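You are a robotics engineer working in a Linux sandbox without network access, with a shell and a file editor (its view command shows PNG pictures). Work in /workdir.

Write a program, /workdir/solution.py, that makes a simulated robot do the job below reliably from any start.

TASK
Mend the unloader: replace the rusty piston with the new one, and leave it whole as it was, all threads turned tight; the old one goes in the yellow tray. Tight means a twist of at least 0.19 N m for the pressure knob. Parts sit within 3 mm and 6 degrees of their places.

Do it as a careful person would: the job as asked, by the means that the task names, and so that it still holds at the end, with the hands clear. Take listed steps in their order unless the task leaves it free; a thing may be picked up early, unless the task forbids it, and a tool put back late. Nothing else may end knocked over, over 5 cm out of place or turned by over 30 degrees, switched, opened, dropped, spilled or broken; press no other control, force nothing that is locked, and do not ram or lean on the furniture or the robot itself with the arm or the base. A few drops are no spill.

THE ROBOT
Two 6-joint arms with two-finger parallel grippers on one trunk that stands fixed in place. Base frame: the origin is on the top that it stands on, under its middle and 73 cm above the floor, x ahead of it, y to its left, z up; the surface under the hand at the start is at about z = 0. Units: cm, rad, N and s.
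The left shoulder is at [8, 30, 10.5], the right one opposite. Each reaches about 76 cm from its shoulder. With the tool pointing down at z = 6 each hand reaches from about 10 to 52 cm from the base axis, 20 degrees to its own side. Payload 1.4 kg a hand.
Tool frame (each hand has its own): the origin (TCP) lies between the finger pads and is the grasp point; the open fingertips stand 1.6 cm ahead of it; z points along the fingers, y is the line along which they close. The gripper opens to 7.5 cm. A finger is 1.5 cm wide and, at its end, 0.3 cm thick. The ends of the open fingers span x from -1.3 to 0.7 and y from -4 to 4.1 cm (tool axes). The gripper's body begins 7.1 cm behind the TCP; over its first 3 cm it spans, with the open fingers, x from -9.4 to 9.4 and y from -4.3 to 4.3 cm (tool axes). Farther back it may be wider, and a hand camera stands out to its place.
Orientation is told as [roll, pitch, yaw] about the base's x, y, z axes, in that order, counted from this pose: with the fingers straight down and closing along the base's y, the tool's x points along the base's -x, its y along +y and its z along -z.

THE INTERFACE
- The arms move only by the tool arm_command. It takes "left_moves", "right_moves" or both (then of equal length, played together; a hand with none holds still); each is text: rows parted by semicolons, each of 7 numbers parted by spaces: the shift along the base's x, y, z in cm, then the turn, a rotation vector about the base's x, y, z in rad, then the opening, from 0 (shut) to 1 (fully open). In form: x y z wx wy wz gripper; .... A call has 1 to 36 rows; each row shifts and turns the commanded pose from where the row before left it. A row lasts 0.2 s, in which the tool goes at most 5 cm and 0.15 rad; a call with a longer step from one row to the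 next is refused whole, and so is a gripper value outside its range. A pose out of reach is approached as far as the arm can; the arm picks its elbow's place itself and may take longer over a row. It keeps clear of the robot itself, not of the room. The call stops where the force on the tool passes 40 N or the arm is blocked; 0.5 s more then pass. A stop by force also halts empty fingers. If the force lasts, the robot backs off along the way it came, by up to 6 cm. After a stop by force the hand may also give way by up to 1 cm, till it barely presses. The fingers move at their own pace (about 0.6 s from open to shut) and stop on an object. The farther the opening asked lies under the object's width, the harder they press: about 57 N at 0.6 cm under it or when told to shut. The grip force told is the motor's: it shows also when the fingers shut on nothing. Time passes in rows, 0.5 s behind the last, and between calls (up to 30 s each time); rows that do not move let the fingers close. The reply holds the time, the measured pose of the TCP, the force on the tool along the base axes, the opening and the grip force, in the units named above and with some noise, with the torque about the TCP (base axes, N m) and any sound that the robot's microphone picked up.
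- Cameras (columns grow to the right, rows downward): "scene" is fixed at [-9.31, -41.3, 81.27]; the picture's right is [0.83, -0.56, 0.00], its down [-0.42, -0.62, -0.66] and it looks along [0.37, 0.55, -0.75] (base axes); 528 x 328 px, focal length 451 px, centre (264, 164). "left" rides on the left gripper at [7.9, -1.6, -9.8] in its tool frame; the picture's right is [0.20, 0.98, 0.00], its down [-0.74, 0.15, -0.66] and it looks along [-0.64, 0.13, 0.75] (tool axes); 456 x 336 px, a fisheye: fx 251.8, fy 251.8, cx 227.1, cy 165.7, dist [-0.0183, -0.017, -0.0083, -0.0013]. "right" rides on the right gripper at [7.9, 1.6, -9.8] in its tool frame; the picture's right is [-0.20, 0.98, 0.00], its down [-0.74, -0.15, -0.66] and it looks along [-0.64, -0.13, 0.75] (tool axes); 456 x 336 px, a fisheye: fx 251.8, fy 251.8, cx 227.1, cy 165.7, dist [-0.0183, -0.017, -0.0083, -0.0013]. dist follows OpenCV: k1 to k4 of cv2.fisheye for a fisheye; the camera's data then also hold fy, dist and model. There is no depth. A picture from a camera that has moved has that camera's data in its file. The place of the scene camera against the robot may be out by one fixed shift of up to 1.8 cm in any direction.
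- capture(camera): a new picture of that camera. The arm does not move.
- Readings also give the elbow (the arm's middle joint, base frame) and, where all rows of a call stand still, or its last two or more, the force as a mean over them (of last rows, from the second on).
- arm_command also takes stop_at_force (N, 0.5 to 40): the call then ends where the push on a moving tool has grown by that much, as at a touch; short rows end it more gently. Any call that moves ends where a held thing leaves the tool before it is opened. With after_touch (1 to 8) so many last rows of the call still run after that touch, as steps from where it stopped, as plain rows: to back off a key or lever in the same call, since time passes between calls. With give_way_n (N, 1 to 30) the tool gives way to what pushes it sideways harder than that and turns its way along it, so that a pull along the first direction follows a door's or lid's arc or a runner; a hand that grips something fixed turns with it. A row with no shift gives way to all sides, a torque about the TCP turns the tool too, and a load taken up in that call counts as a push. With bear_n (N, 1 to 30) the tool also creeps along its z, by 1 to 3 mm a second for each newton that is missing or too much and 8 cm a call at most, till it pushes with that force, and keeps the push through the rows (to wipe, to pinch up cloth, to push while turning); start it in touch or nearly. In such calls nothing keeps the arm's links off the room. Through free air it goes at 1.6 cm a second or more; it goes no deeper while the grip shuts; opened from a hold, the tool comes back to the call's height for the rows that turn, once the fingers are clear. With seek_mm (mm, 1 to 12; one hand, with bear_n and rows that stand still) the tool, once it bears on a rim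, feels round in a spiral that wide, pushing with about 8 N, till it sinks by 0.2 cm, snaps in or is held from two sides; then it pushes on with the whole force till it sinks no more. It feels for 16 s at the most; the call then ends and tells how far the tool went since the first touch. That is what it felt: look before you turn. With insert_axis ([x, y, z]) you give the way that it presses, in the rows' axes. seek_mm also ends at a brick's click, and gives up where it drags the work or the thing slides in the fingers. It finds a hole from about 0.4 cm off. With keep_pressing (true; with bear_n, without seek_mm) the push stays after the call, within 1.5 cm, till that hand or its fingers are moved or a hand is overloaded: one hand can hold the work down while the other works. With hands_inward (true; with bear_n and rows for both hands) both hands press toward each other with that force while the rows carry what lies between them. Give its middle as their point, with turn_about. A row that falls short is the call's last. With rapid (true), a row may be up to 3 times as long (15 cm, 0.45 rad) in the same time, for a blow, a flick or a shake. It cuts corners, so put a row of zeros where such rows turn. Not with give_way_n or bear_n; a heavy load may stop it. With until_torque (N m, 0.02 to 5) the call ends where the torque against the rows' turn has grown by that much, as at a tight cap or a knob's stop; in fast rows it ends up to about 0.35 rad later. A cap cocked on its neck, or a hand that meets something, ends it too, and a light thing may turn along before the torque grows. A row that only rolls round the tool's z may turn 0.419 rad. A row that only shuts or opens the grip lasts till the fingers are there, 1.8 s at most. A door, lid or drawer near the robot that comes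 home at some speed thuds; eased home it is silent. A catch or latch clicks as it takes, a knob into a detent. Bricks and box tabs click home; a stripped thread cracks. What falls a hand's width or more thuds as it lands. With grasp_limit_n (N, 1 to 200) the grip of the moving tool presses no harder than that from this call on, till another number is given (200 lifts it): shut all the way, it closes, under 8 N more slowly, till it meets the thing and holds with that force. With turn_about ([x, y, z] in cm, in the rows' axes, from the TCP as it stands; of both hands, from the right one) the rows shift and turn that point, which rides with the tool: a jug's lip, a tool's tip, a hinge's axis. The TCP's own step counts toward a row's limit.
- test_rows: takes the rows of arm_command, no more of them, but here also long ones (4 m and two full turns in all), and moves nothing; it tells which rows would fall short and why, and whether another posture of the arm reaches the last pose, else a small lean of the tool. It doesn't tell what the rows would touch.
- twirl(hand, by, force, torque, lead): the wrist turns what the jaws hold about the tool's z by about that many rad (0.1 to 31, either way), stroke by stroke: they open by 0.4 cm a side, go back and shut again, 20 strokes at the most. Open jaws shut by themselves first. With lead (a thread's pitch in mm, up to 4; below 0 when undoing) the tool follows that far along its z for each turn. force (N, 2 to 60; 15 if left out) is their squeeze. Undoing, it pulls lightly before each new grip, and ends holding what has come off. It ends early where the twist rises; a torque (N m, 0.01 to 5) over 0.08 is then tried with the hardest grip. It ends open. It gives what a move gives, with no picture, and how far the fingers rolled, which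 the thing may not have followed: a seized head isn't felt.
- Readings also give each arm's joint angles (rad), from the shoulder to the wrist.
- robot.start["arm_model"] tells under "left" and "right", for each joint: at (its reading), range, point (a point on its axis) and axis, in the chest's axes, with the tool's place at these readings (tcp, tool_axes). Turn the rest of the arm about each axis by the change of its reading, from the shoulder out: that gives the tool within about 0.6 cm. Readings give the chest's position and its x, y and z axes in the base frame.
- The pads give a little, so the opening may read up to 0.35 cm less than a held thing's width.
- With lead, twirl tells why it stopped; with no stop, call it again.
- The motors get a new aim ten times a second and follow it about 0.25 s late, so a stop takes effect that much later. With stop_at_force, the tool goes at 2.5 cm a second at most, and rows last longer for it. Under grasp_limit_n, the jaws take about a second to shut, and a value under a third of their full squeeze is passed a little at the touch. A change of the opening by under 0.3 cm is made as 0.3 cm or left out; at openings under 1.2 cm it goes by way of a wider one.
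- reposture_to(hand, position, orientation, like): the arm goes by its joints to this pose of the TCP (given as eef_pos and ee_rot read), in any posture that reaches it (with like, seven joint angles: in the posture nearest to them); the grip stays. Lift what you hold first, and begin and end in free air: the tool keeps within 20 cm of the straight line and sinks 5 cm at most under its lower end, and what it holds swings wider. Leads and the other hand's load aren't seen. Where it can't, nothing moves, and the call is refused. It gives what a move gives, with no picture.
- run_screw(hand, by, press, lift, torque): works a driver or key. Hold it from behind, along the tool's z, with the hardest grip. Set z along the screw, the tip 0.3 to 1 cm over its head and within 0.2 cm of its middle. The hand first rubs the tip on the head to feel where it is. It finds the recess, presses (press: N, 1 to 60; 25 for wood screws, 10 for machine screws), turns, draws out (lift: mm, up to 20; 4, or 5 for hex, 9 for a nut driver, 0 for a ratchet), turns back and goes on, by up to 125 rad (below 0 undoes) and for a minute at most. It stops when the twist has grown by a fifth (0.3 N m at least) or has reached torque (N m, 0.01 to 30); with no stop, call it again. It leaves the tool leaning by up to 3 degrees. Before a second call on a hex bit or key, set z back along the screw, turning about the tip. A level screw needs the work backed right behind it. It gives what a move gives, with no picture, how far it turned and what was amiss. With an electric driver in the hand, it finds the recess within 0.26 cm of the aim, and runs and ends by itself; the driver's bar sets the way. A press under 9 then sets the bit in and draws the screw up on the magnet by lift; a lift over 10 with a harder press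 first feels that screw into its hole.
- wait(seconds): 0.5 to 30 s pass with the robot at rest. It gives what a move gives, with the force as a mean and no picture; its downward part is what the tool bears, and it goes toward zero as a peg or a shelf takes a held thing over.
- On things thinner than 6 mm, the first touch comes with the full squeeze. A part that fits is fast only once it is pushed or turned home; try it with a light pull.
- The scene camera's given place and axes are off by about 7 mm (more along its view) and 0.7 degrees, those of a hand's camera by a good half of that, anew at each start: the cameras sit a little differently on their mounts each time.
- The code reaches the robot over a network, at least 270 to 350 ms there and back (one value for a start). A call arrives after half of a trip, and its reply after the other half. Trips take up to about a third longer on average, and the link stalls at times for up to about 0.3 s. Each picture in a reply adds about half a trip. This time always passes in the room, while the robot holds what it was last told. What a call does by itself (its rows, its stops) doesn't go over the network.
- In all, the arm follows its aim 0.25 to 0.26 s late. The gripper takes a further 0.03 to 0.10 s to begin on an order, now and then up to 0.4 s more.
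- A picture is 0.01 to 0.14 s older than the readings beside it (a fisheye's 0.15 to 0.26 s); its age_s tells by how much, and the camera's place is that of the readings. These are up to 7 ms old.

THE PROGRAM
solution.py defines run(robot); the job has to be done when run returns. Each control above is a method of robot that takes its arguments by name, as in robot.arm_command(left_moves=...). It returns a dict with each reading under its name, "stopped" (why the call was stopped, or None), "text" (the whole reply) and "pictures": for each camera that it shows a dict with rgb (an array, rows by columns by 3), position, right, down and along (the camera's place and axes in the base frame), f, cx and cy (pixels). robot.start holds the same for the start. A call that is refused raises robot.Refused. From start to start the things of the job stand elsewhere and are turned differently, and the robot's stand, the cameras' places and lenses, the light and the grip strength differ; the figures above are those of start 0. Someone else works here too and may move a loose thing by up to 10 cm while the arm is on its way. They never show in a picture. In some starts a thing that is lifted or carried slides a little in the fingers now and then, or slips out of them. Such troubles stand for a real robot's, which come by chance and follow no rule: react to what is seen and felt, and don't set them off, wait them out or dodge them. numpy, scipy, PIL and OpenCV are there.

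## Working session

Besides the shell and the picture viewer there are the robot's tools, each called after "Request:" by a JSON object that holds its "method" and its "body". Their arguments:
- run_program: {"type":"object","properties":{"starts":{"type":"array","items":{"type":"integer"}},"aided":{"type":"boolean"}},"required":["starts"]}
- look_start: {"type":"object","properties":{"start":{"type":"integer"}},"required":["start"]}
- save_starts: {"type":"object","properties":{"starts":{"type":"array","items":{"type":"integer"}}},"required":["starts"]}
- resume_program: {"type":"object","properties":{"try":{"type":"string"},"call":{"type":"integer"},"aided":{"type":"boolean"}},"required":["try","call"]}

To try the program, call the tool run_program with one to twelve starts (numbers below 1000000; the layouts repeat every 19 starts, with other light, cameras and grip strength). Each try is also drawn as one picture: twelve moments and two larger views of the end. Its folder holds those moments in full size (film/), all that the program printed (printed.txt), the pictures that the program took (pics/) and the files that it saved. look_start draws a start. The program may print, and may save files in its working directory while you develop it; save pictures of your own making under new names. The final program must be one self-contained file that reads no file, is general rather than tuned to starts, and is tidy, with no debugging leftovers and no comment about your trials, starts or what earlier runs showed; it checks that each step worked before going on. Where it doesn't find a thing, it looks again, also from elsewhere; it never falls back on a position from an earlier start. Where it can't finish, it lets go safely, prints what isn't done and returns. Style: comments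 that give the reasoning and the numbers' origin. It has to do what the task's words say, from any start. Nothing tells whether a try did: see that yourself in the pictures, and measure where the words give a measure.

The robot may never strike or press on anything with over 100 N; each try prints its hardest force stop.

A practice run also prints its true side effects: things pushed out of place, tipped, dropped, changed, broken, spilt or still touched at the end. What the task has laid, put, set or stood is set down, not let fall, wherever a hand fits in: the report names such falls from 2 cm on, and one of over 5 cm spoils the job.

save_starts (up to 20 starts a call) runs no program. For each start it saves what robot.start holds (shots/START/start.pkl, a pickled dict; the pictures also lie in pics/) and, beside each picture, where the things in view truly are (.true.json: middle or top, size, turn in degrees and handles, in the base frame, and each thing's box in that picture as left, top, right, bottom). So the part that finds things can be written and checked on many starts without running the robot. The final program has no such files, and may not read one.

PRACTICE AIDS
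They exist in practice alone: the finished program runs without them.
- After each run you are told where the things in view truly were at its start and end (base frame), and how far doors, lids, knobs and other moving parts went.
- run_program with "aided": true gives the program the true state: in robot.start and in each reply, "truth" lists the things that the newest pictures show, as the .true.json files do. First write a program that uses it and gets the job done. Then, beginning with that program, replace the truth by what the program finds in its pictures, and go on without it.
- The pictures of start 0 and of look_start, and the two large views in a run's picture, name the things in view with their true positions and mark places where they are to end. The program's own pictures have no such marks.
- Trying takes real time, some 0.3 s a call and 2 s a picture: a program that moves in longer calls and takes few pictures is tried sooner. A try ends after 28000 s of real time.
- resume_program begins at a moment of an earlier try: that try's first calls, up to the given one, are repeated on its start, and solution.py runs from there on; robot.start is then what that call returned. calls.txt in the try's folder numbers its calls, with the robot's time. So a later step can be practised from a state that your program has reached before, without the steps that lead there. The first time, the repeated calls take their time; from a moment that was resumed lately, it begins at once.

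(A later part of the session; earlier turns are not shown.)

```bash
cd /workdir && cat src/50_bench.py src/55_plan.py
```

```text
# ---------------------------------------------------------------------------- the bench

LEAFLET_SLOPE = 0.42  # how far its face leans back for each cm of height, at the least
OWN_HALF_WIDTH = 25.0  # the tape lines lie so far from the valve; beyond them is other work
NEIGHBOUR_HEIGHT, NEIGHBOUR_LEAFLETS = 7.5, 18.0  # its tallest thing; its leaflets' x from the valve
TRUNK = Solid(((6.0, 0.0, 10.0), (3.5, 10.0, 90.0)), np.zeros(3), UP)
ARM_FEET = [Solid(((4.0, 0.0, 12.0),), foot, UP) for foot in grid([6.0], [30.0, -30.0])]
ARM_PLATE_HALF = (3.7, 10.2)

PLAIN = 1.45  # so many times a part's least contrast is more than anything else on the bench has
IN_VALVE = 0.4  # the contrast from which a part counts as seen in the valve

Tray = namedtuple("Tray", "centre yaw")
Edge = namedtuple("Edge", "point normal")  # the leaflet's foot; the normal points into it
Likeness = namedtuple("Likeness", "contrast sharpness solid")


def box_distance(points, centre, yaw, half, top):
    local = (points - at(centre, 0.0)) @ turn(yaw * UP)
    out = np.concatenate([abs(local[..., :2]) - half, local[..., 2:] - top], -1)
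    return length(np.maximum(out, 0)) + np.minimum(out.max(-1), 0)


class Bench:
    """What stands on the bench, as far as it has been seen."""

    def __init__(self, valve, parts):
        self.valve, self.parts, self.tray = valve, parts, None
        # Until it is seen, the leaflet counts as standing as near as leaves room to work.
        self.leaflet = Edge(valve.foot + 7.0 * X, X)

    def solids(self, without=None):
        return self.valve.solids() + [part.solid for part in self.parts
                                      if part.solid is not None and part is not without]

    def room(self, places):
        """How far places lie inside this job's part of the bench."""
        level = places * [1, 1, 0]
        gaps = [box_distance(level, column.foot, 0.0, ARM_PLATE_HALF, 9.0) for column in ARM_FEET]
        return np.min(gaps + [(self.leaflet.point - places) @ self.leaflet.normal, places[..., 0] - 2.0,
                              OWN_HALF_WIDTH + 2.0 - abs(places[..., 1] - self.valve.foot[1]),
                              TRUNK.distance(level + 5 * UP)], 0)

    def to_tray(self, points):
        """How far points lie outside the tray's outline, as seen from above (below 0: inside)."""
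        if self.tray is None:
            return np.full(points.shape[:-1], np.inf)
        return box_distance(points, *self.tray, TRAY_HALF, 100.0)

    def to_tray_wall(self, points):
        """The wall slopes in by about 0.6 cm."""
        return np.maximum(abs(self.to_tray(points) + 0.3) - 0.3, points[..., 2] - TRAY_RIM)

    def to_plate(self, points):
        return box_distance(points, self.valve.foot, self.valve.yaw, PLATE_HALF, 1.0)

    def floor(self, places):
        """The points on which things stand at these places."""
        level = places * [1, 1, 0]
        return level + np.where(self.to_tray(level) < 0, TRAY_FLOOR, 0.0)[..., None] * UP

    def clearance(self, points, without=None):
        """The least distance from the points to anything but the bench top."""
        inside = OWN_HALF_WIDTH + 1.0 - abs(points[:, 1] - self.valve.foot[1])
        leaflet = LEAFLET_SLOPE * points[:, 2] + np.where(
            inside > 0, (self.leaflet.point - points) @ self.leaflet.normal,
            self.valve.foot[0] + NEIGHBOUR_LEAFLETS - points[:, 0])
        neighbours = np.maximum(inside, points[:, 2] - NEIGHBOUR_HEIGHT)
        gaps = [solid.distance(points) for solid in self.solids(without) + [TRUNK, *ARM_FEET]]
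        return np.min(gaps + [0.9 * leaflet, neighbours, self.to_tray_wall(points), self.to_plate(points)])

    def places(self, step):
        """A grid over this job's part of the bench."""
        places = self.valve.foot + grid(span(36.0, step), span(OWN_HALF_WIDTH, step))
        return places[self.room(places) > 0]

    def colour(self, view):
        """Scale the view's layers to the bench top, where enough of it shows."""
        places = self.places(1.5)
        places = places[(self.to_tray(places) > 1) & (self.to_plate(places) > 1)]
        balance(view, places[view.sees(places, self.solids())])
        return view


def balance(view, places):
    if len(places) > 20:
        columns, rows = view.project(places).astype(int).T
        view.set_colours(np.median(view.rgb[rows, columns], 0))


def find_leaflet(views, bench):
    """The straight line beyond the valve where grey bench turns into white paper, or None."""
    best, best_score = None, 12.0
    for yaw in span(0.24, 0.03):
        normal = heading(yaw)
        feet = bench.valve.foot + np.arange(5.0, 28.0, 0.2)[:, None] * X
        points = feet[:, None] + span(15.0, 1.0)[:, None] * np.cross(UP, normal)
        scores = np.zeros(len(feet))
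        for view in views:
            before, beyond = (view.value(BRIGHT, points + gap * normal) for gap in (-0.6, 0.5))
            paper = (before < 1.35) & (view.value(YELLOW, points + 0.5 * normal) < 0.45 * beyond)
            scores += (np.clip((beyond - before) / 0.4, -1, 1) * paper * view.sees(points)).sum(1)
        if scores.max() > best_score:
            best, best_score = Edge(feet[np.argmax(scores)], normal), scores.max()
    return best


def find_tray(views, bench):
    """The rectangle of the tray's size that covers the most yellow and the least bare bench."""
    step = 0.4
    xs, ys = np.arange(0.0, 60.0, step), bench.valve.foot[1] + span(OWN_HALF_WIDTH + 6, step)
    # At half its height the tray's near and far side overhang its outline alike.
    points = grid(xs, ys, [TRAY_RIM / 2]).reshape(len(xs), len(ys), 3)
    votes = np.zeros(points.shape[:2])
    for view in views:
        bright, yellowness, redness = (view.value(layer, points) for layer in (BRIGHT, YELLOW, RED))
        yellow = (yellowness > 0.55 * bright) & (bright > 0.4) & (view.value(GREEN, points) > 0)
        bare = (abs(yellowness) + abs(redness) < 0.2) & (abs(bright - 1) < 0.35)
        votes += (1.0 * yellow - bare) * view.sees(points, bench.solids()) * (bench.room(points) > -3)
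    votes = np.clip(votes, -1, 1).astype(np.float32)
    # The tape lines and the valve's brass cannot fill a third of the rectangle.
    best, best_score = None, 0.35
    window = grid(span(9.2, step), span(9.2, step))
    for yaw in np.arange(0, np.pi, 0.07):
        shape = box_distance(window, np.zeros(3), yaw, np.add(TRAY_HALF, 0.3), 1.0) < 0
        shape = shape.reshape(round(np.sqrt(len(window))), -1) / shape.sum()
        scores = cv2.filter2D(votes, -1, shape, borderType=cv2.BORDER_CONSTANT)
        if scores.max() > best_score:
            best, best_score = Tray(at(points.reshape(-1, 3)[np.argmax(scores)], 0.0), yaw), scores.max()
    if best is not None and bench.tray is not None:
        # Where only a part of it shows, the known place is the better one as long as it fits.
        if votes[box_distance(points, *bench.tray, np.add(TRAY_HALF, 0.3), 9.0) < 0].mean() > best_score - 0.05:
            return bench.tray
    return best


def free_pixels(view, bench, part, solids):
    """A mask of the pixels that show neither the hand nor another known thing."""
    columns, rows = (np.arange(1.0, size, 3.0) for size in view.size)
    places, over = (view.on_level(grid(columns, rows)[:, :2], z) for z in (0.0, TRAY_RIM))
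    free = (view.sees(places, bench.solids(without=part) + [TRUNK, *ARM_FEET, *solids], margin=0.4)
            & (bench.room(places) > 0.4) & (bench.to_plate(places) > 0.4))
    tray_floor = np.maximum(bench.to_tray(places), bench.to_tray(over)) < -1.0
    free, tray_floor = (cv2.resize(np.float32(mask.reshape(len(columns), -1).T), tuple(view.size),
                                   interpolation=cv2.INTER_NEAREST) for mask in (free, tray_floor))
    if part.layer == STEEL:  # any edge counts for steel, so those of the tray's rim, tape and brass must go
        yellow = np.uint8(view.layers[YELLOW] > 0.4 * view.layers[BRIGHT] + 0.1)
        free *= 1 - cv2.dilate(cv2.erode(yellow, np.ones((2, 2))), np.ones((7, 7))) * (1 - tray_floor)
    return free


def colours_agree(view, part, solid):
    """Whether a match has the part's tint, and a red disc at its near end just if the part has one there."""
    inside = (solid.skin() + solid.middle) / 2
    tint, green = (np.median(view.value(layer, inside) / (view.value(BRIGHT, inside) + 0.02))
                   for layer in (BLUE, GREEN))
    # The tray's shaded rim has the tint of rust, but is greener than any of the parts.
    if abs(np.clip(tint, -0.7, 0.7) - part.tint) > 0.35 or green > 0.4:
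        return False
    side = np.sign((view.eye - solid.middle) @ solid.axis)
    end = solid.middle + side * part.height / 2 * solid.axis
    shows = side * unit(view.eye - end) @ solid.axis > 0.25 and view.sees(end[None])[0]
    if not shows or RED not in [layer for _, _, layer in part.marks]:
        return True
    return is_red(*(view.value(layer, end) for layer in (RED, GREEN, BRIGHT))) == (side > 0)


def resting(part, tilt, yaw, place):
    """The part as it stands or lies on a point, with its middle over it."""
    solid = part.about(place, np.cos(tilt) * UP + np.sin(tilt) * heading(yaw))
    return part.placed(solid.foot + solid.extent(-UP) * UP, solid.axis)


def matches(view, part, bench, near, radius, attitudes, free):
    """The part's best contrast and Solid for each attitude and each tile of the bench round a place."""
    tiles = near + grid(*[3.0 * span(np.ceil(radius / 3.0 - 0.5), 1.0)] * 2)
    for tile in bench.floor(tiles[(apart(tiles, near) < radius + 1.0) & (bench.room(tiles) > -1.0)]):
        pixel = length(tile - view.eye) / view.focal[0]  # its width in cm there
        if pixel > 0.14 or not view.sees(tile + grid([-1, 1], [-1, 1], [0.0, part.height])).any():
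            continue
        shifts = grid(*[span(1.5, 1.8 * pixel)] * 2)
        for tilt, yaw in attitudes:
            solid = resting(part, tilt, yaw, tile)
            outline = part_outline(part, solid, view.eye, step=0.3)
            pixels, normals = view.edges(outline)
            # Within a tile each point moves in the picture along a nearly straight line.
            slopes = np.array([view.project(outline.points + way / 2) - view.project(outline.points - way / 2)
                               for way in (X, Y)])
            scores = contrast(view, outline, pixels + np.tensordot(shifts[:, :2], slopes, 1), normals, 1.3, free)
            if scores.max() > 0.6 * part.sure:
                yield scores.max(), part.placed(solid.foot + shifts[np.argmax(scores)], solid.axis)


def find_part(view, part, bench, near, radius, fallen=True, likely=UP, solids=()):
    """The part on the bench within a radius of a place: its contrast and its Solid (or None).

    With fallen it may also lie or stand on its head; any but the likely axis has to fit better.
    """
    free, likenesses = free_pixels(view, bench, part, solids), []
    for tilt in (0.0, *part.tilts)[:None if fallen else 1]:
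        yaws = np.arange(28) * np.pi / 14 if tilt % np.pi else [0.0]
        found = sorted(matches(view, part, bench, near, radius, [(tilt, yaw) for yaw in yaws], free),
                       key=lambda match: -match[0])
        for solid in islice((solid for _, solid in found if colours_agree(view, part, solid)), 5):
            yaw_doubt = 0.15 if tilt % np.pi else 1e-3
            solid = fit_part(view, part, solid, [0.3, 0.3, 0.15, 1e-3, 1e-3, yaw_doubt], reaches=(3, 2, 2))
            if part.reversible and solid.axis @ likely < -0.5:
                solid = part.about(solid.middle, -solid.axis)
            outline = part_outline(part, solid, view.eye)
            score = contrast_in_place(view, outline, free)
            if part.band and tilt:
                # Shadows have edges too, but no green ring. The ring looks alike from both ends,
                # so the steel has to tell where the stem lies.
                ring, steel = (contrast_in_place(view, kept(outline, outline.layers == layer), free)
                               for layer in (GREEN, STEEL))
                score = (score + steel) / 2 * min(2 * ring, 1.0)
            weight = 1.0 if solid.axis @ likely > 0.95 else 0.95
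            if weight * score > part.sure:
                shape = part_outline(replace(part, glints=()), solid, view.eye)  # alike for every tilt
                likenesses.append(Likeness(weight * score, weight * sharpness(view, shape, free), solid))
    if not likenesses:
        return part.sure, None
    # The contrast tells where the part is. How it lies there shows better in how exactly the edges fit.
    best = max(likenesses, key=lambda likeness: likeness.contrast)
    rivals = [likeness for likeness in likenesses
              if likeness.contrast > 0.7 * best.contrast and apart(likeness.solid.middle, best.solid.middle) < 2.5]
    return best.contrast, max(rivals, key=lambda likeness: likeness.sharpness).solid


def find_in_valve(view, part, bench, solids=()):
    """The part where it sits in the valve, or on top of what is in there: its contrast and Solid."""
    solids, foot = bench.solids(without=part) + list(solids), bench.valve.foot
    best = 0.0, None
    for z in np.arange(part.seat - 0.8, part.clear + 0.3, 0.2):
        solid = part.placed(at(foot, z))
        outline = part_outline(part, solid, view.eye)
        outline = kept(outline, view.sees(outline.points, solids, margin=-0.1))
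        if len(outline.points) < 15:
            continue
        play = np.clip(0.3 * (z - part.seat), 0.08, 0.6)  # the higher it is, the less it is guided
        outline, shift = shifted_onto_edges(view, outline, grid(*[span(play, 0.08)] * 2), 1.3)
        score = contrast_in_place(view, outline) * (1 - 0.3 * length(shift))
        if score > best[0]:
            best = score, part.placed(solid.foot + shift)
    return best


def find_load(view, part, solid, tool_axes):
    """A held part as the picture shows it. It stays square to the pads, but may have slid down."""
    def fitted(start, doubt):
        fit = fit_part(view, part, start, [0.2, 0.03, doubt, 0.003, 0.01, 0.003], tool_axes, reaches=(5, 3, 2, 1.5))
        return sharpness(view, visible(view, part_outline(part, fit, view.eye), ())), fit

    # Along the sight line a shift hardly shows, so the search runs along the way down only.
    outline = visible(view, part_outline(part, solid, view.eye), ())
    if len(outline.points) < 10:
        return solid
    _, shift = shifted_onto_edges(view, outline, np.arange(-0.6 * part.height, 1.2, 0.08)[:, None] * UP, 1.3)
    firm, slid = fitted(solid, 0.1), fitted(part.placed(solid.foot + shift, solid.axis), 0.2)
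    return slid[1] if slid[0] > 1.1 * firm[0] else firm[1]


def sharpness(view, outline, free=None):
    """How strong the edges are that lie right on an outline. With a mask, only free pixels count."""
    pixels, normals = view.edges(outline)
    offsets, strength = strongest_edges(view, outline.layers, pixels, normals, 2)
    counts = None if free is None else cv2.remap(free, np.float32(pixels[None]), None, cv2.INTER_NEAREST)[0]
    return np.average(np.tanh(np.maximum(strength, 0) / 0.1) / (1 + (offsets / 0.7) ** 2), weights=counts)


# ----------------------------------------------------------------------------- planning

SPINS = span(1.8, 0.15)  # the wrist rolls 2.06 either way
LEANS = (0.3, 0.5, 0.7, -0.3, -0.45, -0.57)  # beyond these the camera or the heels are lower than the fingertips
SKEWS = (0.4, -0.4, 0.8, -0.8, np.pi / 2)  # the shutting fingers turn a part square, or take it by its ends

MARGIN = 0.4  # the room that a hand leaves to other things: about the error of their places

# The way that the hand points, its pitch, how far it is open before it shuts, and the room that it needs.
Grasp = namedtuple("Grasp", "arm yaw pitch opening margin")


def raised(arm, pose, height):
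    """The pose moved up or down till the lowest point of hand and load is at a height."""
    return lifted(pose, height - arm.skin(pose)[:, 2].min())


def route(bench, arm, goal):
    """Up, across and down to the goal, as low as is clear of everything; or None."""
    here, opening = arm.pose(), max(arm.opening, arm.grip)
    lowest = max(raised(arm, pose, TRANSIT).point[2] for pose in (here, goal))
    for margin, slide in ((1.2, arm.slide), (0.3, arm.slide), (0.3, 0.0)):
        for height in np.arange(max(lowest, min(here.point[2], goal.point[2])), 24.0, 1.0):
            up, over = (lifted(pose, max(height - pose.point[2], 0.0)) for pose in (here, goal))
            probes = arm.path(up, over, step=1.0)
            if probes is None:
                break
            if all(arm.skin(pose, opening)[:, 2].min() > TRANSIT - 0.5
                   and bench.clearance(arm.skin(pose, opening, slide)) > margin for pose in probes[1:] or probes):
                legs = [arm.path(here, up, step=1.5), arm.path(up, over), arm.path(over, goal, step=1.5)]
                # A row of standstill at each corner keeps the lagging arm from cutting it.
                return None if None in legs else [pose for leg in legs for pose in leg + leg[-1:]]
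    return None


def merit(bench, arm, pose, part, opening, rise=1.0, margin=MARGIN):
    """How good a pose is for taking or leaving a part; None if the hand does not reach it,
    does not fit there or cannot rise from it."""
    above = arm.leaned(lifted(pose, rise), 0.25) if arm.slack(pose) > 0.03 else None
    if above is None:
        return None
    position, axes = arm.tool_at(pose)
    # The camera's line of sight to the fingers must be free as well.
    sight = np.linspace(0.45, 1.0, 8)[:, None] * arm.mount[0]
    in_valve = apart(pose.point, bench.valve.foot) < 1.0
    points = [hand_points(opening), sight] + ([] if in_valve or arm.load is None else [arm.load.skin()])
    gap = bench.clearance(position + np.vstack(points) @ axes.T, without=part)
    if in_valve:
        gap = min(gap, 0.2)  # the fingertips come that near its neck at any spin
    elif gap < margin:
        return None
    return (min(gap, 2.0) - 12 * length(above.tilt - pose.tilt) - length(pose.tilt)
            - 0.15 * abs(pose.spin - arm.pose().spin) - 0.1 * abs(pose.spin))


def ranked(bench, arm, poses, part, openings, **needs):
    """The numbers of the poses that have a merit, the best first. One opening may stand for all."""
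    merits = {n: merit(bench, arm, pose, part, opening, **needs)
              for n, (pose, opening) in enumerate(zip(poses, np.broadcast_to(openings, len(poses)))) if pose}
    return sorted((n for n in merits if merits[n] is not None), key=lambda n: -merits[n])


def best_pose(bench, arm, poses, part, openings, **needs):
    """The number of the best pose that will do and that the robot permits, or None."""
    return next((n for n in ranked(bench, arm, poses, part, openings, **needs) if arm.permits(poses[n])), None)


def grasp_pose(grasp, part, solid):
    """The empty hand's pose round a part on the bench; None if the fingers cannot get low enough."""
    closing = heading(grasp.yaw + np.pi / 2)
    point, tilt = solid.foot + part.hold * UP, -grasp.pitch * closing
    if solid.tilt > 0.1 or grasp.pitch:
        pinch, floor = solid.foot + part.pinch * solid.axis, solid.middle[2] - solid.extent(-UP)
        point = pinch - (pinch - solid.middle) @ closing * closing + 0.6 * turn(tilt) @ UP
        point[2] = max(point[2], floor + least_height(grasp.pitch))
        if point[2] - finger_depth(grasp.pitch) > pinch[2] - 0.35:
            return None
    return Pose(point, wrapped(grasp.yaw - grasp.arm.bearing(point)), tilt)


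def best_grasp(bench, arm, part, solid, pitches, skews, most_tilt=np.inf, margin=MARGIN):
    """An arm's best grasp at one of the pitches, or None.

    The fingers close across a lying part, or askew to that. The hand must be able to
    set the part down again with less than the most tilt.
    """
    bare = copy(arm)
    bare.empty()
    yaws = arm.bearing(solid.middle) + SPINS
    if abs(solid.axis[2]) < 0.99:
        yaws = direction(solid.axis) + np.r_[skews, np.add(skews, np.pi)]
    for spare in (SPARE, SPARE / 2, SPARE / 4):
        grasps, poses = [], []
        for yaw, pitch in product(yaws, pitches):
            half_width = max(solid.extent(heading(yaw + side)) for side in (np.pi / 2, -np.pi / 2))
            grasp = Grasp(arm, yaw, pitch, 2 * (half_width + spare), margin)
            pose = grasp_pose(grasp, part, solid)
            if (pose is not None and grasp.opening < FULL_OPENING
                    and landing(part, solid.in_axes(*bare.tool_at(pose)))[1] < most_tilt):
                grasps.append(grasp)
                poses.append(pose)
        if (n := best_pose(bench, bare, poses, part, [grasp.opening for grasp in grasps], margin=margin)) is not None:
            return grasps[n]
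    return None


def plan_grasp(bench, arms, part, solid, direct=False):
    """The grasp that best helps to get a part upright into the first of the arms, or None.

    A standing part is taken from above: by that arm, or by the other to pass it on; beyond
    their reach, with a lean. A fallen one is taken with a lean towards its top, so that the
    opposite lean stands it up; failing that in any way, to lay it down at a better spot.
    With direct, only the first of these ways counts.
    """
    level = [0.0]
    if solid.tilt < 0.1:
        ways, arms = [(level, level, 0.1), (LEANS, level, 0.1)], arms[:1] if direct else arms
    else:
        ways = [(LEANS, level, solid.tilt - 0.3), *product((level, LEANS), (level, SKEWS))]
        arms = sorted(arms, key=lambda arm: apart(arm.base, solid.middle))
    return next(filter(None, (best_grasp(bench, arm, part, solid, *way)
                              for way in ways[:1 if direct else None] for arm in arms)), None)


def tight_grasp(bench, arms, part):
    """The last resort: any grasp at all, even one that brushes what is near. It goes down by touch."""
    pitches, skews = np.arange(min(LEANS), max(LEANS), 0.09), np.arange(0.0, np.pi, 0.2)
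    for arm in arms:
        if grasp := best_grasp(bench, arm, part, part.solid, pitches, skews, margin=0.0):
            return grasp
    raise Failed(f"no hand can get at the {part.name}")


def landed(arm, part, pose):
    """The Solid that the load will be when it has been let go at a pose."""
    return resting(part, landing(part, arm.load)[1], direction(arm.tool_at(pose)[1] @ arm.load.axis), pose.point)


def parking_pose(bench, arm, part, arms):
    """Where to set the load down: clear of all else, near the valve, and fit for the next grasp."""
    lies = landing(part, arm.load)[1] % np.pi > 0
    spots = bench.places(3.0 if lies else 1.5)
    gaps = [bench.room(spots) - 4.5, bench.to_tray(spots) - 3.0, bench.to_plate(spots) - 3.5,
            apart(spots, bench.valve.foot) - 8.0]
    # Over a fallen part a hand will have to lean, which takes up some 12 cm.
    gap = np.min(gaps + [apart(spots, other.solid.middle) - (5.0 if other.solid.tilt < 0.1 else 12.0)
                         for other in bench.parts if other.solid], 0)
    # An arm works best from 20 to 38 cm from its foot.
    strain = sum(np.maximum(abs(apart(spots, user.base) - 29.0) - 9.0, 0) for user in {arm, arms[0]})
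    order = np.argsort(0.2 * apart(spots, bench.valve.foot) + 0.25 * strain - np.minimum(gap, 6.0 if lies else 2.5))
    # It may come to rest a cm off and, if it lies, a little askew; at best the next grasp allows for that.
    misses = [(0 * X, 0.0), (X, 0.2), (-X, -0.2), (Y, -0.2), (-Y, 0.2)]
    for allowed, spot in product((misses, misses[:1], []), spots[order[gap[order] > 0]][:60]):
        poses = [Pose(spot, spin) for spin in SPINS]
        for n in ranked(bench, arm, poses, part, part.opening):
            solids = (landed(arm, part, Pose(spot + shift, SPINS[n] + skew)) for shift, skew in allowed)
            if all(plan_grasp(bench, arms, part, solid, direct=True) for solid in solids):
                if arm.permits(poses[n]):
                    return poses[n]
            elif not lies:  # another spin would leave it just the same
                break
    return None


def tray_pose(bench, arm, part):
    """Where to set the load down in the tray, as near its middle as the arm reaches; or None."""
    offsets = grid(span(2.0, 1.0), span(3.5, 1.75), [TRAY_FLOOR]) @ turn(bench.tray.yaw * UP).T
    for lean, offset in product((0.0, 0.3), offsets[np.argsort(length(offsets))]):
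        poses = [arm.leaned(Pose(bench.tray.centre + offset, spin), lean) for spin in SPINS]
        if (n := best_pose(bench, arm, poses, part, part.opening)) is not None:
            return poses[n]
    return None


def viewpoints(bench, arms, places):
    """Poses from which a hand's camera looks over the bench: arm, pose and which places show well."""
    for arm, place, spin in product(arms, bench.places(6.0), (0.0, 1.3, -1.3)):
        pose = arm.leaned(Pose(at(place, 12.0), spin), 0.6) if NEAR_FOOT < apart(place, arm.base) < 50 else None
        if pose is not None and bench.clearance(arm.skin(pose, FULL_OPENING)) > 1.5:
            view = arm.view_from(pose)
            # At 28 cm a pixel is 1.1 mm, a tenth of the piston's stem.
            yield arm, pose, view.sees(places + UP, bench.solids(), 1.0) & (length(places - view.eye) < 28)
```

```bash
cd /workdir && sed -n 1,330p src/60_job.py
```

```text
# ------------------------------------------------------------------------------ the job

TIGHT = 0.5  # N m read at the wrist: the 0.19 asked for, plus the joint's friction, plus margin


class Job:
    def __init__(self, robot):
        self.robot = robot
        left, right = self.arms = Arm(robot, "left"), Arm(robot, "right")
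        left.other, right.other = right, left
        self.knob, self.spring, self.guide, self.old, self.new = self.parts = make_parts()
        self.bench = None
        self.main = None  # the arm that does all work in the valve
        self.vain_grasps = 0  # how often in a row the fingers have found nothing in the valve
        self.beneath = {self.guide: self.new, self.spring: self.guide, self.knob: self.spring}
        self.steps = ([(part, "bench") for part in (self.knob, self.spring, self.guide)] + [(self.old, "tray")]
                      + [(part, "valve") for part in (self.new, self.guide, self.spring, self.knob)])

    @property
    def out(self):
        return next((arm for arm in self.arms if arm.out), None)

    def nearest(self, place):
        """Both arms, the one nearer to a place first."""
        return sorted(self.arms, key=lambda arm: apart(arm.base, place))

    def mend(self):
        self.survey()
        while self.steps:
            self.bring(*self.steps[0])
            self.steps.pop(0)

    def bring(self, part, goal):
        """Get a part to the bench, the tray or the valve, or just to the side. What is held
        awkwardly, or by the wrong hand, is set down on the way and taken anew."""
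        beneath = self.beneath.get(part) if goal == "valve" else None
        for _ in range(20):
            if goal == "bench" == part.place:
                return
            arms = self.nearest(self.bench.tray.centre) if goal == "tray" else [self.main, self.main.other]
            if goal == "tray" and self.in_tray(part) and not plan_grasp(self.bench, arms, part, part.solid, True):
                return  # it has fallen in by itself, where the fingers hardly fit
            try:
                if part.place == "valve":
                    self.take_from_valve(part)
                elif part.place == "bench":
                    grasp = plan_grasp(self.bench, arms, part, part.solid)
                    if grasp is None and goal != "side" and self.make_room(part):
                        continue
                    if not self.take_from_bench(grasp or tight_grasp(self.bench, arms, part), part):
                        continue
                if goal == "tray" and self.scrap(self.out, part):
                    return
                if goal == "valve" and self.insert(self.out, part, beneath):
                    return
                if part.place == "hand":
                    self.park(self.out, part, arms)
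                if goal == "side":
                    return
                if beneath and beneath.solid is None and not self.restore(beneath):
                    beneath = None  # it is there, and only does not show from over the valve
            except Blocked as trouble:
                print(f"Planning anew: {trouble}.")
            except Lost as loss:
                how, where = loss.args
                print(f"The {part.name} {how}.")
                self.recover(part, at(where, 0.0))
        raise Failed(f"the {part.name} does not get to the {goal}")

    def restore(self, part):
        """Seek a part that no longer shows in the valve, and fit it again. True if it had come out."""
        self.recover(part, self.bench.valve.foot)
        gone = part.place == "bench"
        self.bring(part, "valve")
        return gone

    def withdraw(self):
        """Set down whatever a hand still holds, and get the hands clear."""
        arm, troubles = self.out, (Failed, Lost, self.robot.Refused)
        if arm is None:
            return
        if arm.load is not None:
            part = next(part for part in self.parts if part.place == "hand")
            with suppress(*troubles):
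                if apart(arm.pose().point, self.bench.valve.foot) > 1.0:
                    self.park(arm, part, [arm])
            with suppress(*troubles):
                if arm.load is not None:
                    self.press_down(arm, arm.pose(), -0.8)
                    self.let_go(arm, part, "bench")
        with suppress(*troubles):
            self.rest(arm)

    # --- getting about

    def rest(self, arm):
        """Fold an arm up in front of its own shoulder, out of the other one's way."""
        pose = Pose(at(arm.base + [15.0, 3.0 * np.sign(arm.base[1]), 0.0], 16.0), 0.0)
        if arm.out:
            self.travel(arm, pose)
            arm.out = False
        else:
            self.straight(arm, pose, 3.5)

    def travel(self, arm, goal):
        if arm.other.out:
            self.rest(arm.other)
        arm.out = True
        arm.trim *= 0.5  # most of it was friction, which the next move changes
        poses = route(self.bench, arm, goal)
        if poses is None or not arm.follow(poses):
            arm.barred.append(goal)
            raise Blocked(f"the {arm.side} hand has no clear way to {np.round(goal.point, 1)}")

    def gets_to(self, arm, goal):
        """Travel to a pose that the job can do without. True if the hand is there."""
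        with suppress(Blocked):
            if route(self.bench, arm, goal) is not None and arm.permits(goal):
                self.travel(arm, goal)
                return True
        return False

    def straight(self, arm, goal, step=1.0):
        """A slow move along a line that the caller knows to be free."""
        poses = arm.path(arm.pose(), goal, step)
        if poses is None:
            raise Blocked(f"the {arm.side} hand cannot reach {np.round(goal.point, 1)}")
        arm.follow(poses)

    def rise(self, arm, height):
        """Straight up, till the lowest point of hand and load is at a height."""
        goal = raised(arm, arm.pose(), height)
        if goal.point[2] > arm.pose().point[2]:
            self.straight(arm, goal)

    def valve_spin(self, arm, part, point):
        """The best spin for lifting a part out of the valve or lowering it in."""
        poses = [Pose(point, spin) for spin in SPINS]
        if (n := best_pose(self.bench, arm, poses, part, part.opening, rise=part.clear - part.seat + 0.6)) is None:
            raise Failed("the valve is out of reach")
        return poses[n].spin

    # --- looking

    def coloured(self, view):
        if self.bench is not None:
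            return self.bench.colour(view)
        places = grid(np.arange(10.0, 36.0), span(20.0, 1.0))
        balance(view, places[view.sees(places)])
        return view

    def look(self, arm):
        return self.coloured(arm.look())

    def scene(self):
        return self.coloured(View(self.robot.capture(camera="scene")["pictures"]["scene"]))

    def survey(self):
        """Find the valve, calibrate both arms on it, and find the leaflet, the tray and the new piston."""
        scenes = [self.scene()]
        for arm in self.arms:
            arm.grip = FULL_OPENING
            self.rest(arm)
        scenes.insert(0, self.scene())
        for valve in filter(None, (find_valve(view, self.knob) for view in chain(scenes, self.glances()))):
            self.start_from(valve)
            first, second = self.nearest(valve.foot)
            looks = self.calibrate(first)
            if first.calibrated:
                break
            self.rest(first)
            first.uncalibrate()
            self.bench = None
        else:
            raise Failed("the valve is nowhere to be seen")
        valve = first.rebase(valve)
        self.start_from(valve)
        views = [arm.placed(view, arm.tool(read)) for arm, view, read in looks + self.calibrate(second)]
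        self.main = next(arm for arm in self.nearest(valve.foot) if arm.calibrated)
        scenes = [view for view in scenes if anchor_on_knob(view, valve)]
        self.bench.leaflet = find_leaflet(views + scenes, self.bench) or self.bench.leaflet
        self.locate_tray(views + scenes, valve.foot)
        sightings = [find_part(view, self.new, self.bench, at(view.eye, 0.0), 35.0, fallen=False) for view in views]
        if not self.locate(self.new, valve.foot, max(sightings, key=lambda sighting: sighting[0])):
            raise Failed("the new piston is nowhere to be seen")

    def start_from(self, valve):
        """Take a valve, with its parts in it and its knob on, as the middle of the bench."""
        self.bench = Bench(valve, self.parts)
        for part in (self.spring, self.guide, self.old):
            part.solid = part.placed(at(valve.foot, part.seat))
        self.knob.solid = self.knob.placed(at(valve.foot, KNOB_SEAT))

    def glances(self):
        """Pictures of the bench's middle from each hand, taken high over all that stands there."""
        for (x, y, spin), arm in product(((18.0, 14.0, 0.0), (20.0, 8.0, 0.8), (22.0, 12.0, -0.6)), self.arms):
            side = np.sign(arm.base[1])
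            self.straight(arm, Pose(np.array([x, side * y, 16.0]), side * spin), 3.5)
            view = self.look(arm)
            self.rest(arm)
            yield view

    def calibrate(self, arm):
        """Look at the valve from all round and fit the arm's model to what it shows.

        Gives the looks: the arm, each picture, and the tool's pose as it was read.
        """
        valve, solids, looks = self.bench.valve, self.bench.solids(), []
        # The first look is from well clear, as the valve's place may be 3 cm off until then.
        for swing, back, height in ((0.0, 9.0, 16.0), (0.8, 7.0, 13.8), (1.6, 2.5, 13.8), (0.0, 1.0, 13.8),
                                    (-1.6, 2.5, 13.8), (-0.8, 7.0, 13.8)):
            yaw = arm.bearing(valve.foot) + swing
            point = at(valve.foot - back * heading(yaw), height)
            pose = arm.leaned(Pose(point, yaw - arm.bearing(point)), 0.5 if looks else 0.8)
            if pose is None or self.bench.clearance(arm.skin(pose)) < 1.2 or not self.gets_to(arm, pose):
                continue
            view = self.look(arm)
            looks.append((arm, view, arm.read))
            # In the mean of the pictures the fingers stay sharp and all else blurs.
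            mean = copy(view)
            mean.rgb = np.mean([view.rgb for _, view, _ in looks], 0)
            arm.mount = measure_mount(self.coloured(mean), arm.told_mount) or arm.mount
            if anchor_on_knob(arm.placed(view, arm.tool()), valve) and swing_onto_plate(view, valve, solids):
                information = sight_valve(view, valve, solids, (1.0, 0.1), with_disc=True)
                if information is not None:
                    arm.note_sighting(view, information)
                    arm.calibrate(valve)
            if not (arm.sightings or arm.other.sightings):
                break  # it is not there, so the closer looks would be blind moves
        return looks

    def look_at_valve(self, arm):
        """Look, and take the arm's last bit of error here out by the valve's plate."""
        view = self.look(arm)
        solids = self.bench.solids() + ([] if arm.load is None else [arm.held()])
        eye, axes = view.eye, view.axes
        if sight_valve(view, self.bench.valve, solids, (0.2, 0.003)) is not None:
            top = at(self.bench.valve.foot, 7.0)
            arm.shift = arm.shift + top - (eye + axes @ view.axes.T @ (top - view.eye))
        return arm.placed(view, arm.tool())

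    def measure_load(self, arm, part, view):
        if part is not self.old:  # nothing has to fit with that one, and its rust blurs its edges
            arm.hold(part, find_load(view, part, arm.held(), arm.tool()[1]).in_axes(*arm.tool()))

    def sweep(self, near):
        """Pictures of the bench, first round a place; in the end each spot has been seen from two sides."""
        places = self.bench.places(2.0)
        worth = np.exp(-apart(places, near) / 10.0)
        options = list(viewpoints(self.bench, [arm for arm in self.arms if arm.load] or self.arms, places))
        for _ in range(min(len(options), 20)):
            gains = [worth @ shown * (1.0 if arm.out else 0.5) for arm, _, shown in options]
            arm, pose, shown = options.pop(np.argmax(gains))
            if arm.load is None:
                arm.grip = FULL_OPENING
            if self.gets_to(arm, pose):
                worth[shown] *= 0.1
                yield self.look(arm)

    def locate_tray(self, views, near):
        more = self.sweep(near)
        while (tray := find_tray(views, self.bench)) is None:
            views = views + [next(more, None)]
            if views[-1] is None:
                raise Failed("the yellow tray is nowhere to be seen")
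        self.bench.tray = tray

    def locate(self, part, near, best=(0.0, None)):
        """Sweep the bench till a part shows plainly; else its best likeness has to do. False if there is none."""
        views = self.sweep(near)
        while best[0] < PLAIN * part.sure and (view := next(views, None)):
            best = max(best, find_part(view, part, self.bench, at(view.eye, 0.0), 28.0), key=lambda found: found[0])
        part.solid = best[1]
        return part.solid is not None

    def recover(self, part, near):
        """Find a part that has slipped out of the fingers or is not where it was."""
        arm, foot = self.out, self.bench.valve.foot
        part.place, part.solid = "bench", None
        arm.set_grip(max(part.opening, arm.opening))
        self.rise(arm, TRANSIT)
        # The hand goes on for some cm before a loss shows.
        maybe_in = apart(near, foot) < 9.0 and self.vain_grasps < 3
        solid = self.seek_in_valve(part) if maybe_in else None
        if solid is None and self.locate(part, near):
            return
        if not maybe_in:
            raise Failed(f"the {part.name} is lost")
        # If it shows nowhere, the fingers will tell.
        cocked = solid is not None and solid.foot[2] > part.seat + 0.3 and part is not self.old
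        part.place, part.solid = "valve", solid if cocked else part.placed(at(foot, part.seat))

    def seek_in_valve(self, part):
        """The Solid of a lost part, if it shows in the valve or on top of it."""
        arm, foot = self.main, self.bench.valve.foot
        part.solid = part.placed(at(foot, part.clear))  # the hand keeps clear of the highest that it can be
        there = self.gets_to(arm, Pose(at(foot, part.clear + part.height + FINGERTIP + 0.5), arm.pose().spin))
        part.solid = None
        score, solid = find_in_valve(self.look_at_valve(arm), part, self.bench) if there else (0.0, None)
        return solid if score > IN_VALVE else None

    def notice_changes(self, view, arm, part, place):
        """Someone may have moved the tray or another part to where the hand is about to go down."""
        self.bench.tray = find_tray([view], self.bench) or self.bench.tray
        for other in self.parts:
            if other.place == "bench" and other is not part and apart(other.solid.middle, place) < 17.0:
                score, solid = find_part(view, other, self.bench, at(place, 0.0), 6.0, fallen=False,
                                         solids=[arm.held()] if arm.load else [])
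                if score > PLAIN * other.sure and apart(solid.middle, other.solid.middle) > 2.0:
                    other.solid = solid

    def resight(self, view, part, radius):
        """Note where a part on the bench is now. True if that is about where it was thought to be."""
        known = part.solid
        doubt = 2.0 if known.tilt < 0.1 else 3.5  # a lying piston may have been taken head for tail
        score, solid = find_part(view, part, self.bench, at(known.middle, 0.0), doubt, likely=known.axis)
        if score < PLAIN * part.sure and radius > doubt:
            score, farther = find_part(view, part, self.bench, at(known.middle, 0.0), radius, likely=known.axis)
            solid = farther if score > PLAIN * part.sure else solid
            if solid is None:
                raise Lost("is not where it was", known.middle)
        part.solid = solid or known
        return apart(part.solid.middle, known.middle) < 1.2 and part.solid.axis @ known.axis > 0.95

    # --- taking

    def grasp(self, arm, part):
        """Shut the fingers on a part. The grip has to read its width; on a fallen part, any width."""
```

```bash
cd /workdir && sed -n 330,630p src/60_job.py
```

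```text
        """Shut the fingers on a part. The grip has to read its width; on a fallen part, any width."""
        opening = arm.grip
        if not arm.set_grip(0.0, part.width) and (part.solid.tilt < 0.1 or arm.opening < 0.8):
            arm.set_grip(opening)
            self.vain_grasps += part.place == "valve"
            raise Lost("is not between the fingers", part.solid.middle)
        load = part.solid.in_axes(*arm.tool())
        # The fingers centre the part between them and square its side or its ends to their pads.
        by_its_ends = abs(arm.opening - part.height) < abs(arm.opening - part.width) and abs(load.axis[1]) > 0.3
        axis = load.axis * (Y if by_its_ends else [1, 0, 1])
        arm.hold(part, part.about(load.middle * [1, 0, 1], unit(axis)))
        part.place, part.solid, self.vain_grasps = "hand", None, 0

    def take_from_valve(self, part):
        """Lift a part till it hangs free over the valve."""
        arm, point = self.main, part.solid.foot + part.hold * UP
        pose = Pose(point, -1.7 if part is self.knob else self.valve_spin(arm, part, point))
        arm.grip = part.opening
        self.travel(arm, raised(arm, pose, part.solid.foot[2] + part.height + 1.0))
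        self.look_at_valve(arm)
        if part is self.knob:
            self.unscrew(arm)
        else:
            self.straight(arm, pose)
            arm.settle(pose, 0.1)
            self.look_at_valve(arm)
            arm.settle(pose, 0.1)
            self.grasp(arm, part)
        self.straight(arm, Pose(at(self.bench.valve.foot, part.clear + 0.8), arm.pose().spin), 0.5)
        self.measure_load(arm, part, self.look_at_valve(arm))

    def aim(self, grasp, part):
        """Look, and give the grasp's pose as it then is; None if it has to be planned anew."""
        view = self.look(grasp.arm)
        if not self.resight(view, part, 12.0):
            return None
        self.notice_changes(view, grasp.arm, part, part.solid.middle)
        pose = grasp_pose(grasp, part, part.solid)
        # Each look puts the part a mm or so elsewhere, which alone must not undo the plan.
        if pose and merit(self.bench, grasp.arm, pose, part, grasp.opening, margin=grasp.margin - 0.15) is not None:
            return pose
        return None

    def take_from_bench(self, grasp, part):
        """Lift a part, with a look at each stage of the way down. False if the grasp has to be planned anew."""
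        arm, pose = grasp.arm, grasp_pose(grasp, part, part.solid)
        # With its camera's side low the hand looks along the bench, which tells no distances.
        sighted = grasp.pitch <= 0
        arm.grip = grasp.opening
        self.travel(arm, raised(arm, pose if sighted else Pose(pose.point, pose.spin), TRANSIT + 0.5))
        if not (pose := self.aim(grasp, part)):
            return False
        self.travel(arm, raised(arm, pose, part.solid.middle[2] + part.solid.extent(UP) + 1.0))
        if sighted and not (pose := self.aim(grasp, part)):
            return False
        # Round a fallen part the fingertips come close to the bench, so the last bit goes by touch.
        short = 0.6 if part.solid.tilt > 0.1 or grasp.pitch else 0.0
        self.straight(arm, lifted(pose, short))
        arm.settle(lifted(pose, short), 0.15)
        if sighted and not self.resight(self.look(arm), part, 2.0):
            return False
        pose = grasp_pose(grasp, part, part.solid) or pose
        arm.settle(lifted(pose, short), 0.12)
        if short:
            self.press_down(arm, lifted(pose, short), pose.point[2] + 0.1)
        self.grasp(arm, part)
        self.rise(arm, 2.5)
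        self.measure_load(arm, part, self.look(arm))
        return True

    def make_room(self, part):
        """Move the nearest other part away from one that no hand can get at. False if none is near."""
        others = [other for other in self.parts if other.place == "bench" and other is not part
                  and apart(other.solid.middle, part.solid.middle) < 7.0 and not self.in_tray(other)]
        if others:
            self.bring(min(others, key=lambda other: apart(other.solid.middle, part.solid.middle)), "side")
        return bool(others)

    # --- setting down

    def press_down(self, arm, pose, lowest, steer_above=-np.inf):
        """Go down from a pose in steps till something holds the tip up; gives the pose asked last.

        The arm is a spring of about 3.5 N a cm, so a step or two too many press with 2 N.
        """
        height = arm.pose().point[2]
        while height > lowest:
            pose = lifted(pose, -0.4)
            arm.follow([pose])
            height, before = arm.pose().point[2], height
            if before - height < 0.14 and height - pose.point[2] > 0.45:
                break
            if height > steer_above:
                arm.trim += 0.6 * arm.error(pose) * [1, 1, 0, 1, 1, 1]
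        return pose

    def relax(self, arm):
        """Take the strain off the arm, so that it does not spring when the fingers open."""
        pose = arm.pose()
        arm.trim *= 0.5
        arm.follow([lifted(pose, -0.1)])

    def let_go(self, arm, part, place):
        self.relax(arm)
        part.place, part.solid = place, arm.held()
        arm.empty()
        arm.set_grip(np.clip(arm.opening + SPARE, part.opening, FULL_OPENING))

    def set_down(self, arm, part, choose_pose):
        """Carry the load to where a function says, and set it down if that place still is good
        in a close picture. False if the function knows no place."""
        for _ in range(4):
            pose = choose_pose()
            if pose is None:
                break
            self.travel(arm, raised(arm, pose, TRANSIT))
            view, floor = self.look(arm), self.bench.floor(pose.point)[2]
            self.measure_load(arm, part, view)
            if floor > 0 and find_tray([view], self.bench) is None:
                self.locate_tray([view], pose.point)
                continue
            self.notice_changes(view, arm, part, pose.point)
            if self.bench.floor(pose.point)[2] != floor or merit(self.bench, arm, pose, part, part.opening) is None:
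                continue
            # A leaning hand looks down along its load, so that a slide hardly shows.
            above = lifted(pose, 0.8 + abs(arm.pitch))
            self.straight(arm, above)
            self.press_down(arm, above, floor - 0.8)
            solid = landed(arm, part, pose._replace(point=at(arm.pose().point, floor)))
            self.let_go(arm, part, "bench")
            part.solid = solid
            self.rise(arm, TRANSIT + 0.5)
            self.resight(self.look(arm), part, 2.0)
            return True
        return False

    def park(self, arm, part, arms):
        if not self.set_down(arm, part, lambda: parking_pose(self.bench, arm, part, arms)):
            raise Failed(f"there is no free spot for the {part.name}")

    def scrap(self, arm, part):
        """True if the part has been set down in the tray and is seen there."""
        return self.set_down(arm, part, lambda: tray_pose(self.bench, arm, part)) and self.in_tray(part)

    def in_tray(self, part):
        return part.place == "bench" and self.bench.to_tray(part.solid.middle) < -0.8

    # --- fitting

    def wiggle(self, arm, pose, radius):
        """Circle round a pose that presses lightly. True if the part sank."""
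        height = arm.pose().point[2]
        ring = radius * heading(np.linspace(0, 2.25 * np.pi, 10))
        arm.follow([pose._replace(point=pose.point + offset) for offset in ring] + [pose])
        return arm.pose().point[2] < height - 0.2

    def lower_in(self, arm, part, pose):
        """Lower a part that hangs over the valve. True if it came down to its seat."""
        for _ in range(4):
            pose = self.press_down(arm, pose, part.seat - 0.8, steer_above=part.entry - 0.2)
            near_seat = arm.pose().point[2] < part.seat + 0.22
            # Friction swallows some 1.5 mm of each circle.
            if not any(self.wiggle(arm, pose, radius) for radius in ((0.3,) if near_seat else (0.3, 0.45, 0.6))):
                break
        return abs(arm.pose().point[2] - part.seat) < 0.3

    def holds_squarely(self, arm, part):
        """In any other grasp the fingers would meet the valve before the part is seated."""
        return arm is self.main and -arm.load.axis[2] > np.cos(0.15) and arm.tip[2] > part.hold - 0.5

    def insert(self, arm, part, beneath):
        """Fit a part into the valve, over the one beneath. True if it sits, by touch and in the picture."""
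        if not self.holds_squarely(arm, part):
            return False
        foot = self.bench.valve.foot
        spin = 1.7 if part is self.knob else self.valve_spin(arm, part, at(foot, part.seat))
        # It comes in so high that it clears the valve even if it has slid on the way.
        self.travel(arm, Pose(at(foot, part.clear + 0.7 + arm.slide), spin))
        self.measure_load(arm, part, self.look_at_valve(arm))
        # The fits take in 2 mm of error. Should the aim itself be off, the later tries go that far aside.
        for place in foot + 0.2 * np.array([0 * X, 0 * X, X, -X, Y, -Y]):
            hover = Pose(at(place, part.clear + 0.7), spin)
            self.straight(arm, hover, 0.5)
            for _ in range(2):
                view = self.look_at_valve(arm)
                self.measure_load(arm, part, view)
                if not self.holds_squarely(arm, part):
                    return False
                missing = beneath and find_in_valve(view, beneath, self.bench, [arm.held()])[0] < IN_VALVE
                arm.settle(arm.leaned(hover, 0.5), 0.08)
            if missing:
                beneath.solid = None
                return False
            pose = Pose(at(place, part.entry + 0.7), spin)
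            if part.clear > part.entry + 1.0:
                self.straight(arm, pose, 0.4)
            else:
                pose = hover
            if self.lower_in(arm, part, pose):
                break
        else:
            self.straight(arm, hover, 0.5)
            return False
        if part is self.knob:
            home = self.screw_on(arm)
        else:
            self.let_go(arm, part, "valve")
            home, part.solid = True, part.placed(at(foot, part.seat))
        self.rise(arm, part.solid.foot[2] + part.height + 1.0)
        score, solid = find_in_valve(self.look_at_valve(arm), part, self.bench)
        if score > IN_VALVE and solid.foot[2] > part.solid.foot[2] + 0.35:
            home, part.solid = False, solid
        return home

    # --- the knob

    def stroke_range(self, arm):
        """The least and the most spin that the wrist allows round the knob."""
        point = at(self.bench.valve.foot, KNOB_SEAT + self.knob.hold + 1.0)
        spins = [spin for spin in span(2.2, 0.05) if arm.leaned(Pose(point, spin), 0.04) is not None]
        if not spins:
            raise Failed("the knob is out of reach")
        return spins[0] + 0.1, spins[-1] - 0.1

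    def grip_knob(self, arm, spin):
        """Swing the open hand round the knob and take hold of it."""
        pose = Pose(self.knob.solid.foot + self.knob.hold * UP, spin)
        arm.follow(arm.path(arm.pose(), pose, step=1.0, angle=0.3), rapid=True)
        arm.settle(pose, 0.15, tries=2)
        self.grasp(arm, self.knob)

    def free_knob(self, arm, height):
        """Let go of the knob, whose foot now is at this height."""
        self.knob.place, self.knob.solid = "valve", self.knob.placed(at(self.bench.valve.foot, height))
        arm.empty()
        arm.set_grip(FULL_OPENING)

    def comes_off(self, arm, pose):
        """Pull at the knob with about 3 N, which lifts it once it has left the thread."""
        before = arm.pose().point[2]
        arm.follow(arm.path(pose, lifted(pose, 0.9), step=0.45))
        return arm.pose().point[2] > before + 0.4

    def unscrew(self, arm):
        """Undo the knob stroke by stroke, till it comes up with the hand."""
        low, high = self.stroke_range(arm)
        for _ in range(14):
            height = self.knob.solid.foot[2]
            self.grip_knob(arm, low)
            start = arm.pose()
            # A knob that merely rests on the thread's start may bind when it is turned back.
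            if height > self.knob.seat - 0.05 and self.comes_off(arm, start):
                return
            rise = np.clip(self.knob.seat - height, 0, (high - low) / (2 * np.pi) * THREAD_PITCH)
            end = Pose(start.point + rise * UP, high)
            arm.follow(arm.path(start, end, angle=0.25), rapid=True)
            if self.comes_off(arm, end):
                return
            self.free_knob(arm, height + rise)
        raise Failed("the knob does not come off")

    def screw_on(self, arm):
        """Turn the held knob till it is tight, and let go. True if that took the whole thread."""
        low, high = self.stroke_range(arm)
        turned = 0.0
        for stroke in range(12):
            if stroke:
                self.grip_knob(arm, high)
            start = arm.pose()
            # It is pressed down lightly, so that the thread takes.
            pose, firm = lifted(start, -0.5), 0
            while pose.spin > low and firm < 2:
                # The wrist twists by 9 N m a rad, and the knob stiffens over its last 0.17 rad.
                # So near the thread's end the steps are shorter than that, and shorter still in it.
                free = THREAD_TURN - 1.0 - turned - (start.spin - pose.spin)
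                step = 0.025 if arm.twist > 0.17 else max(free, 0.13)
                end = pose._replace(spin=max(pose.spin - step, low))
                arm.follow([pose] + arm.path(pose, end, angle=0.25), rapid=True)
                pose, firm = end, firm + 1 if arm.twist > TIGHT else 0
            turned += start.spin - arm.pose().spin
            if firm == 2:
                print(f"The knob holds {arm.twist:.2f} N m after {turned / (2 * np.pi):.2f} turns.")
                self.relax(arm)
            self.free_knob(arm, max(self.knob.seat - turned / (2 * np.pi) * THREAD_PITCH, KNOB_SEAT))
            if firm == 2:
                return turned > THREAD_TURN - np.pi
        return False


def run(robot):
    job = Job(robot)
    try:
        job.mend()
        print("Done: the new piston is in the valve and the rusty one in the tray.")
    except (Failed, robot.Refused) as trouble:
        left = ", ".join(f"{part.name} to the {goal}" for part, goal in job.steps)
        print(f"Stopped: {trouble}. Not done: {left}.")
    job.withdraw()
```

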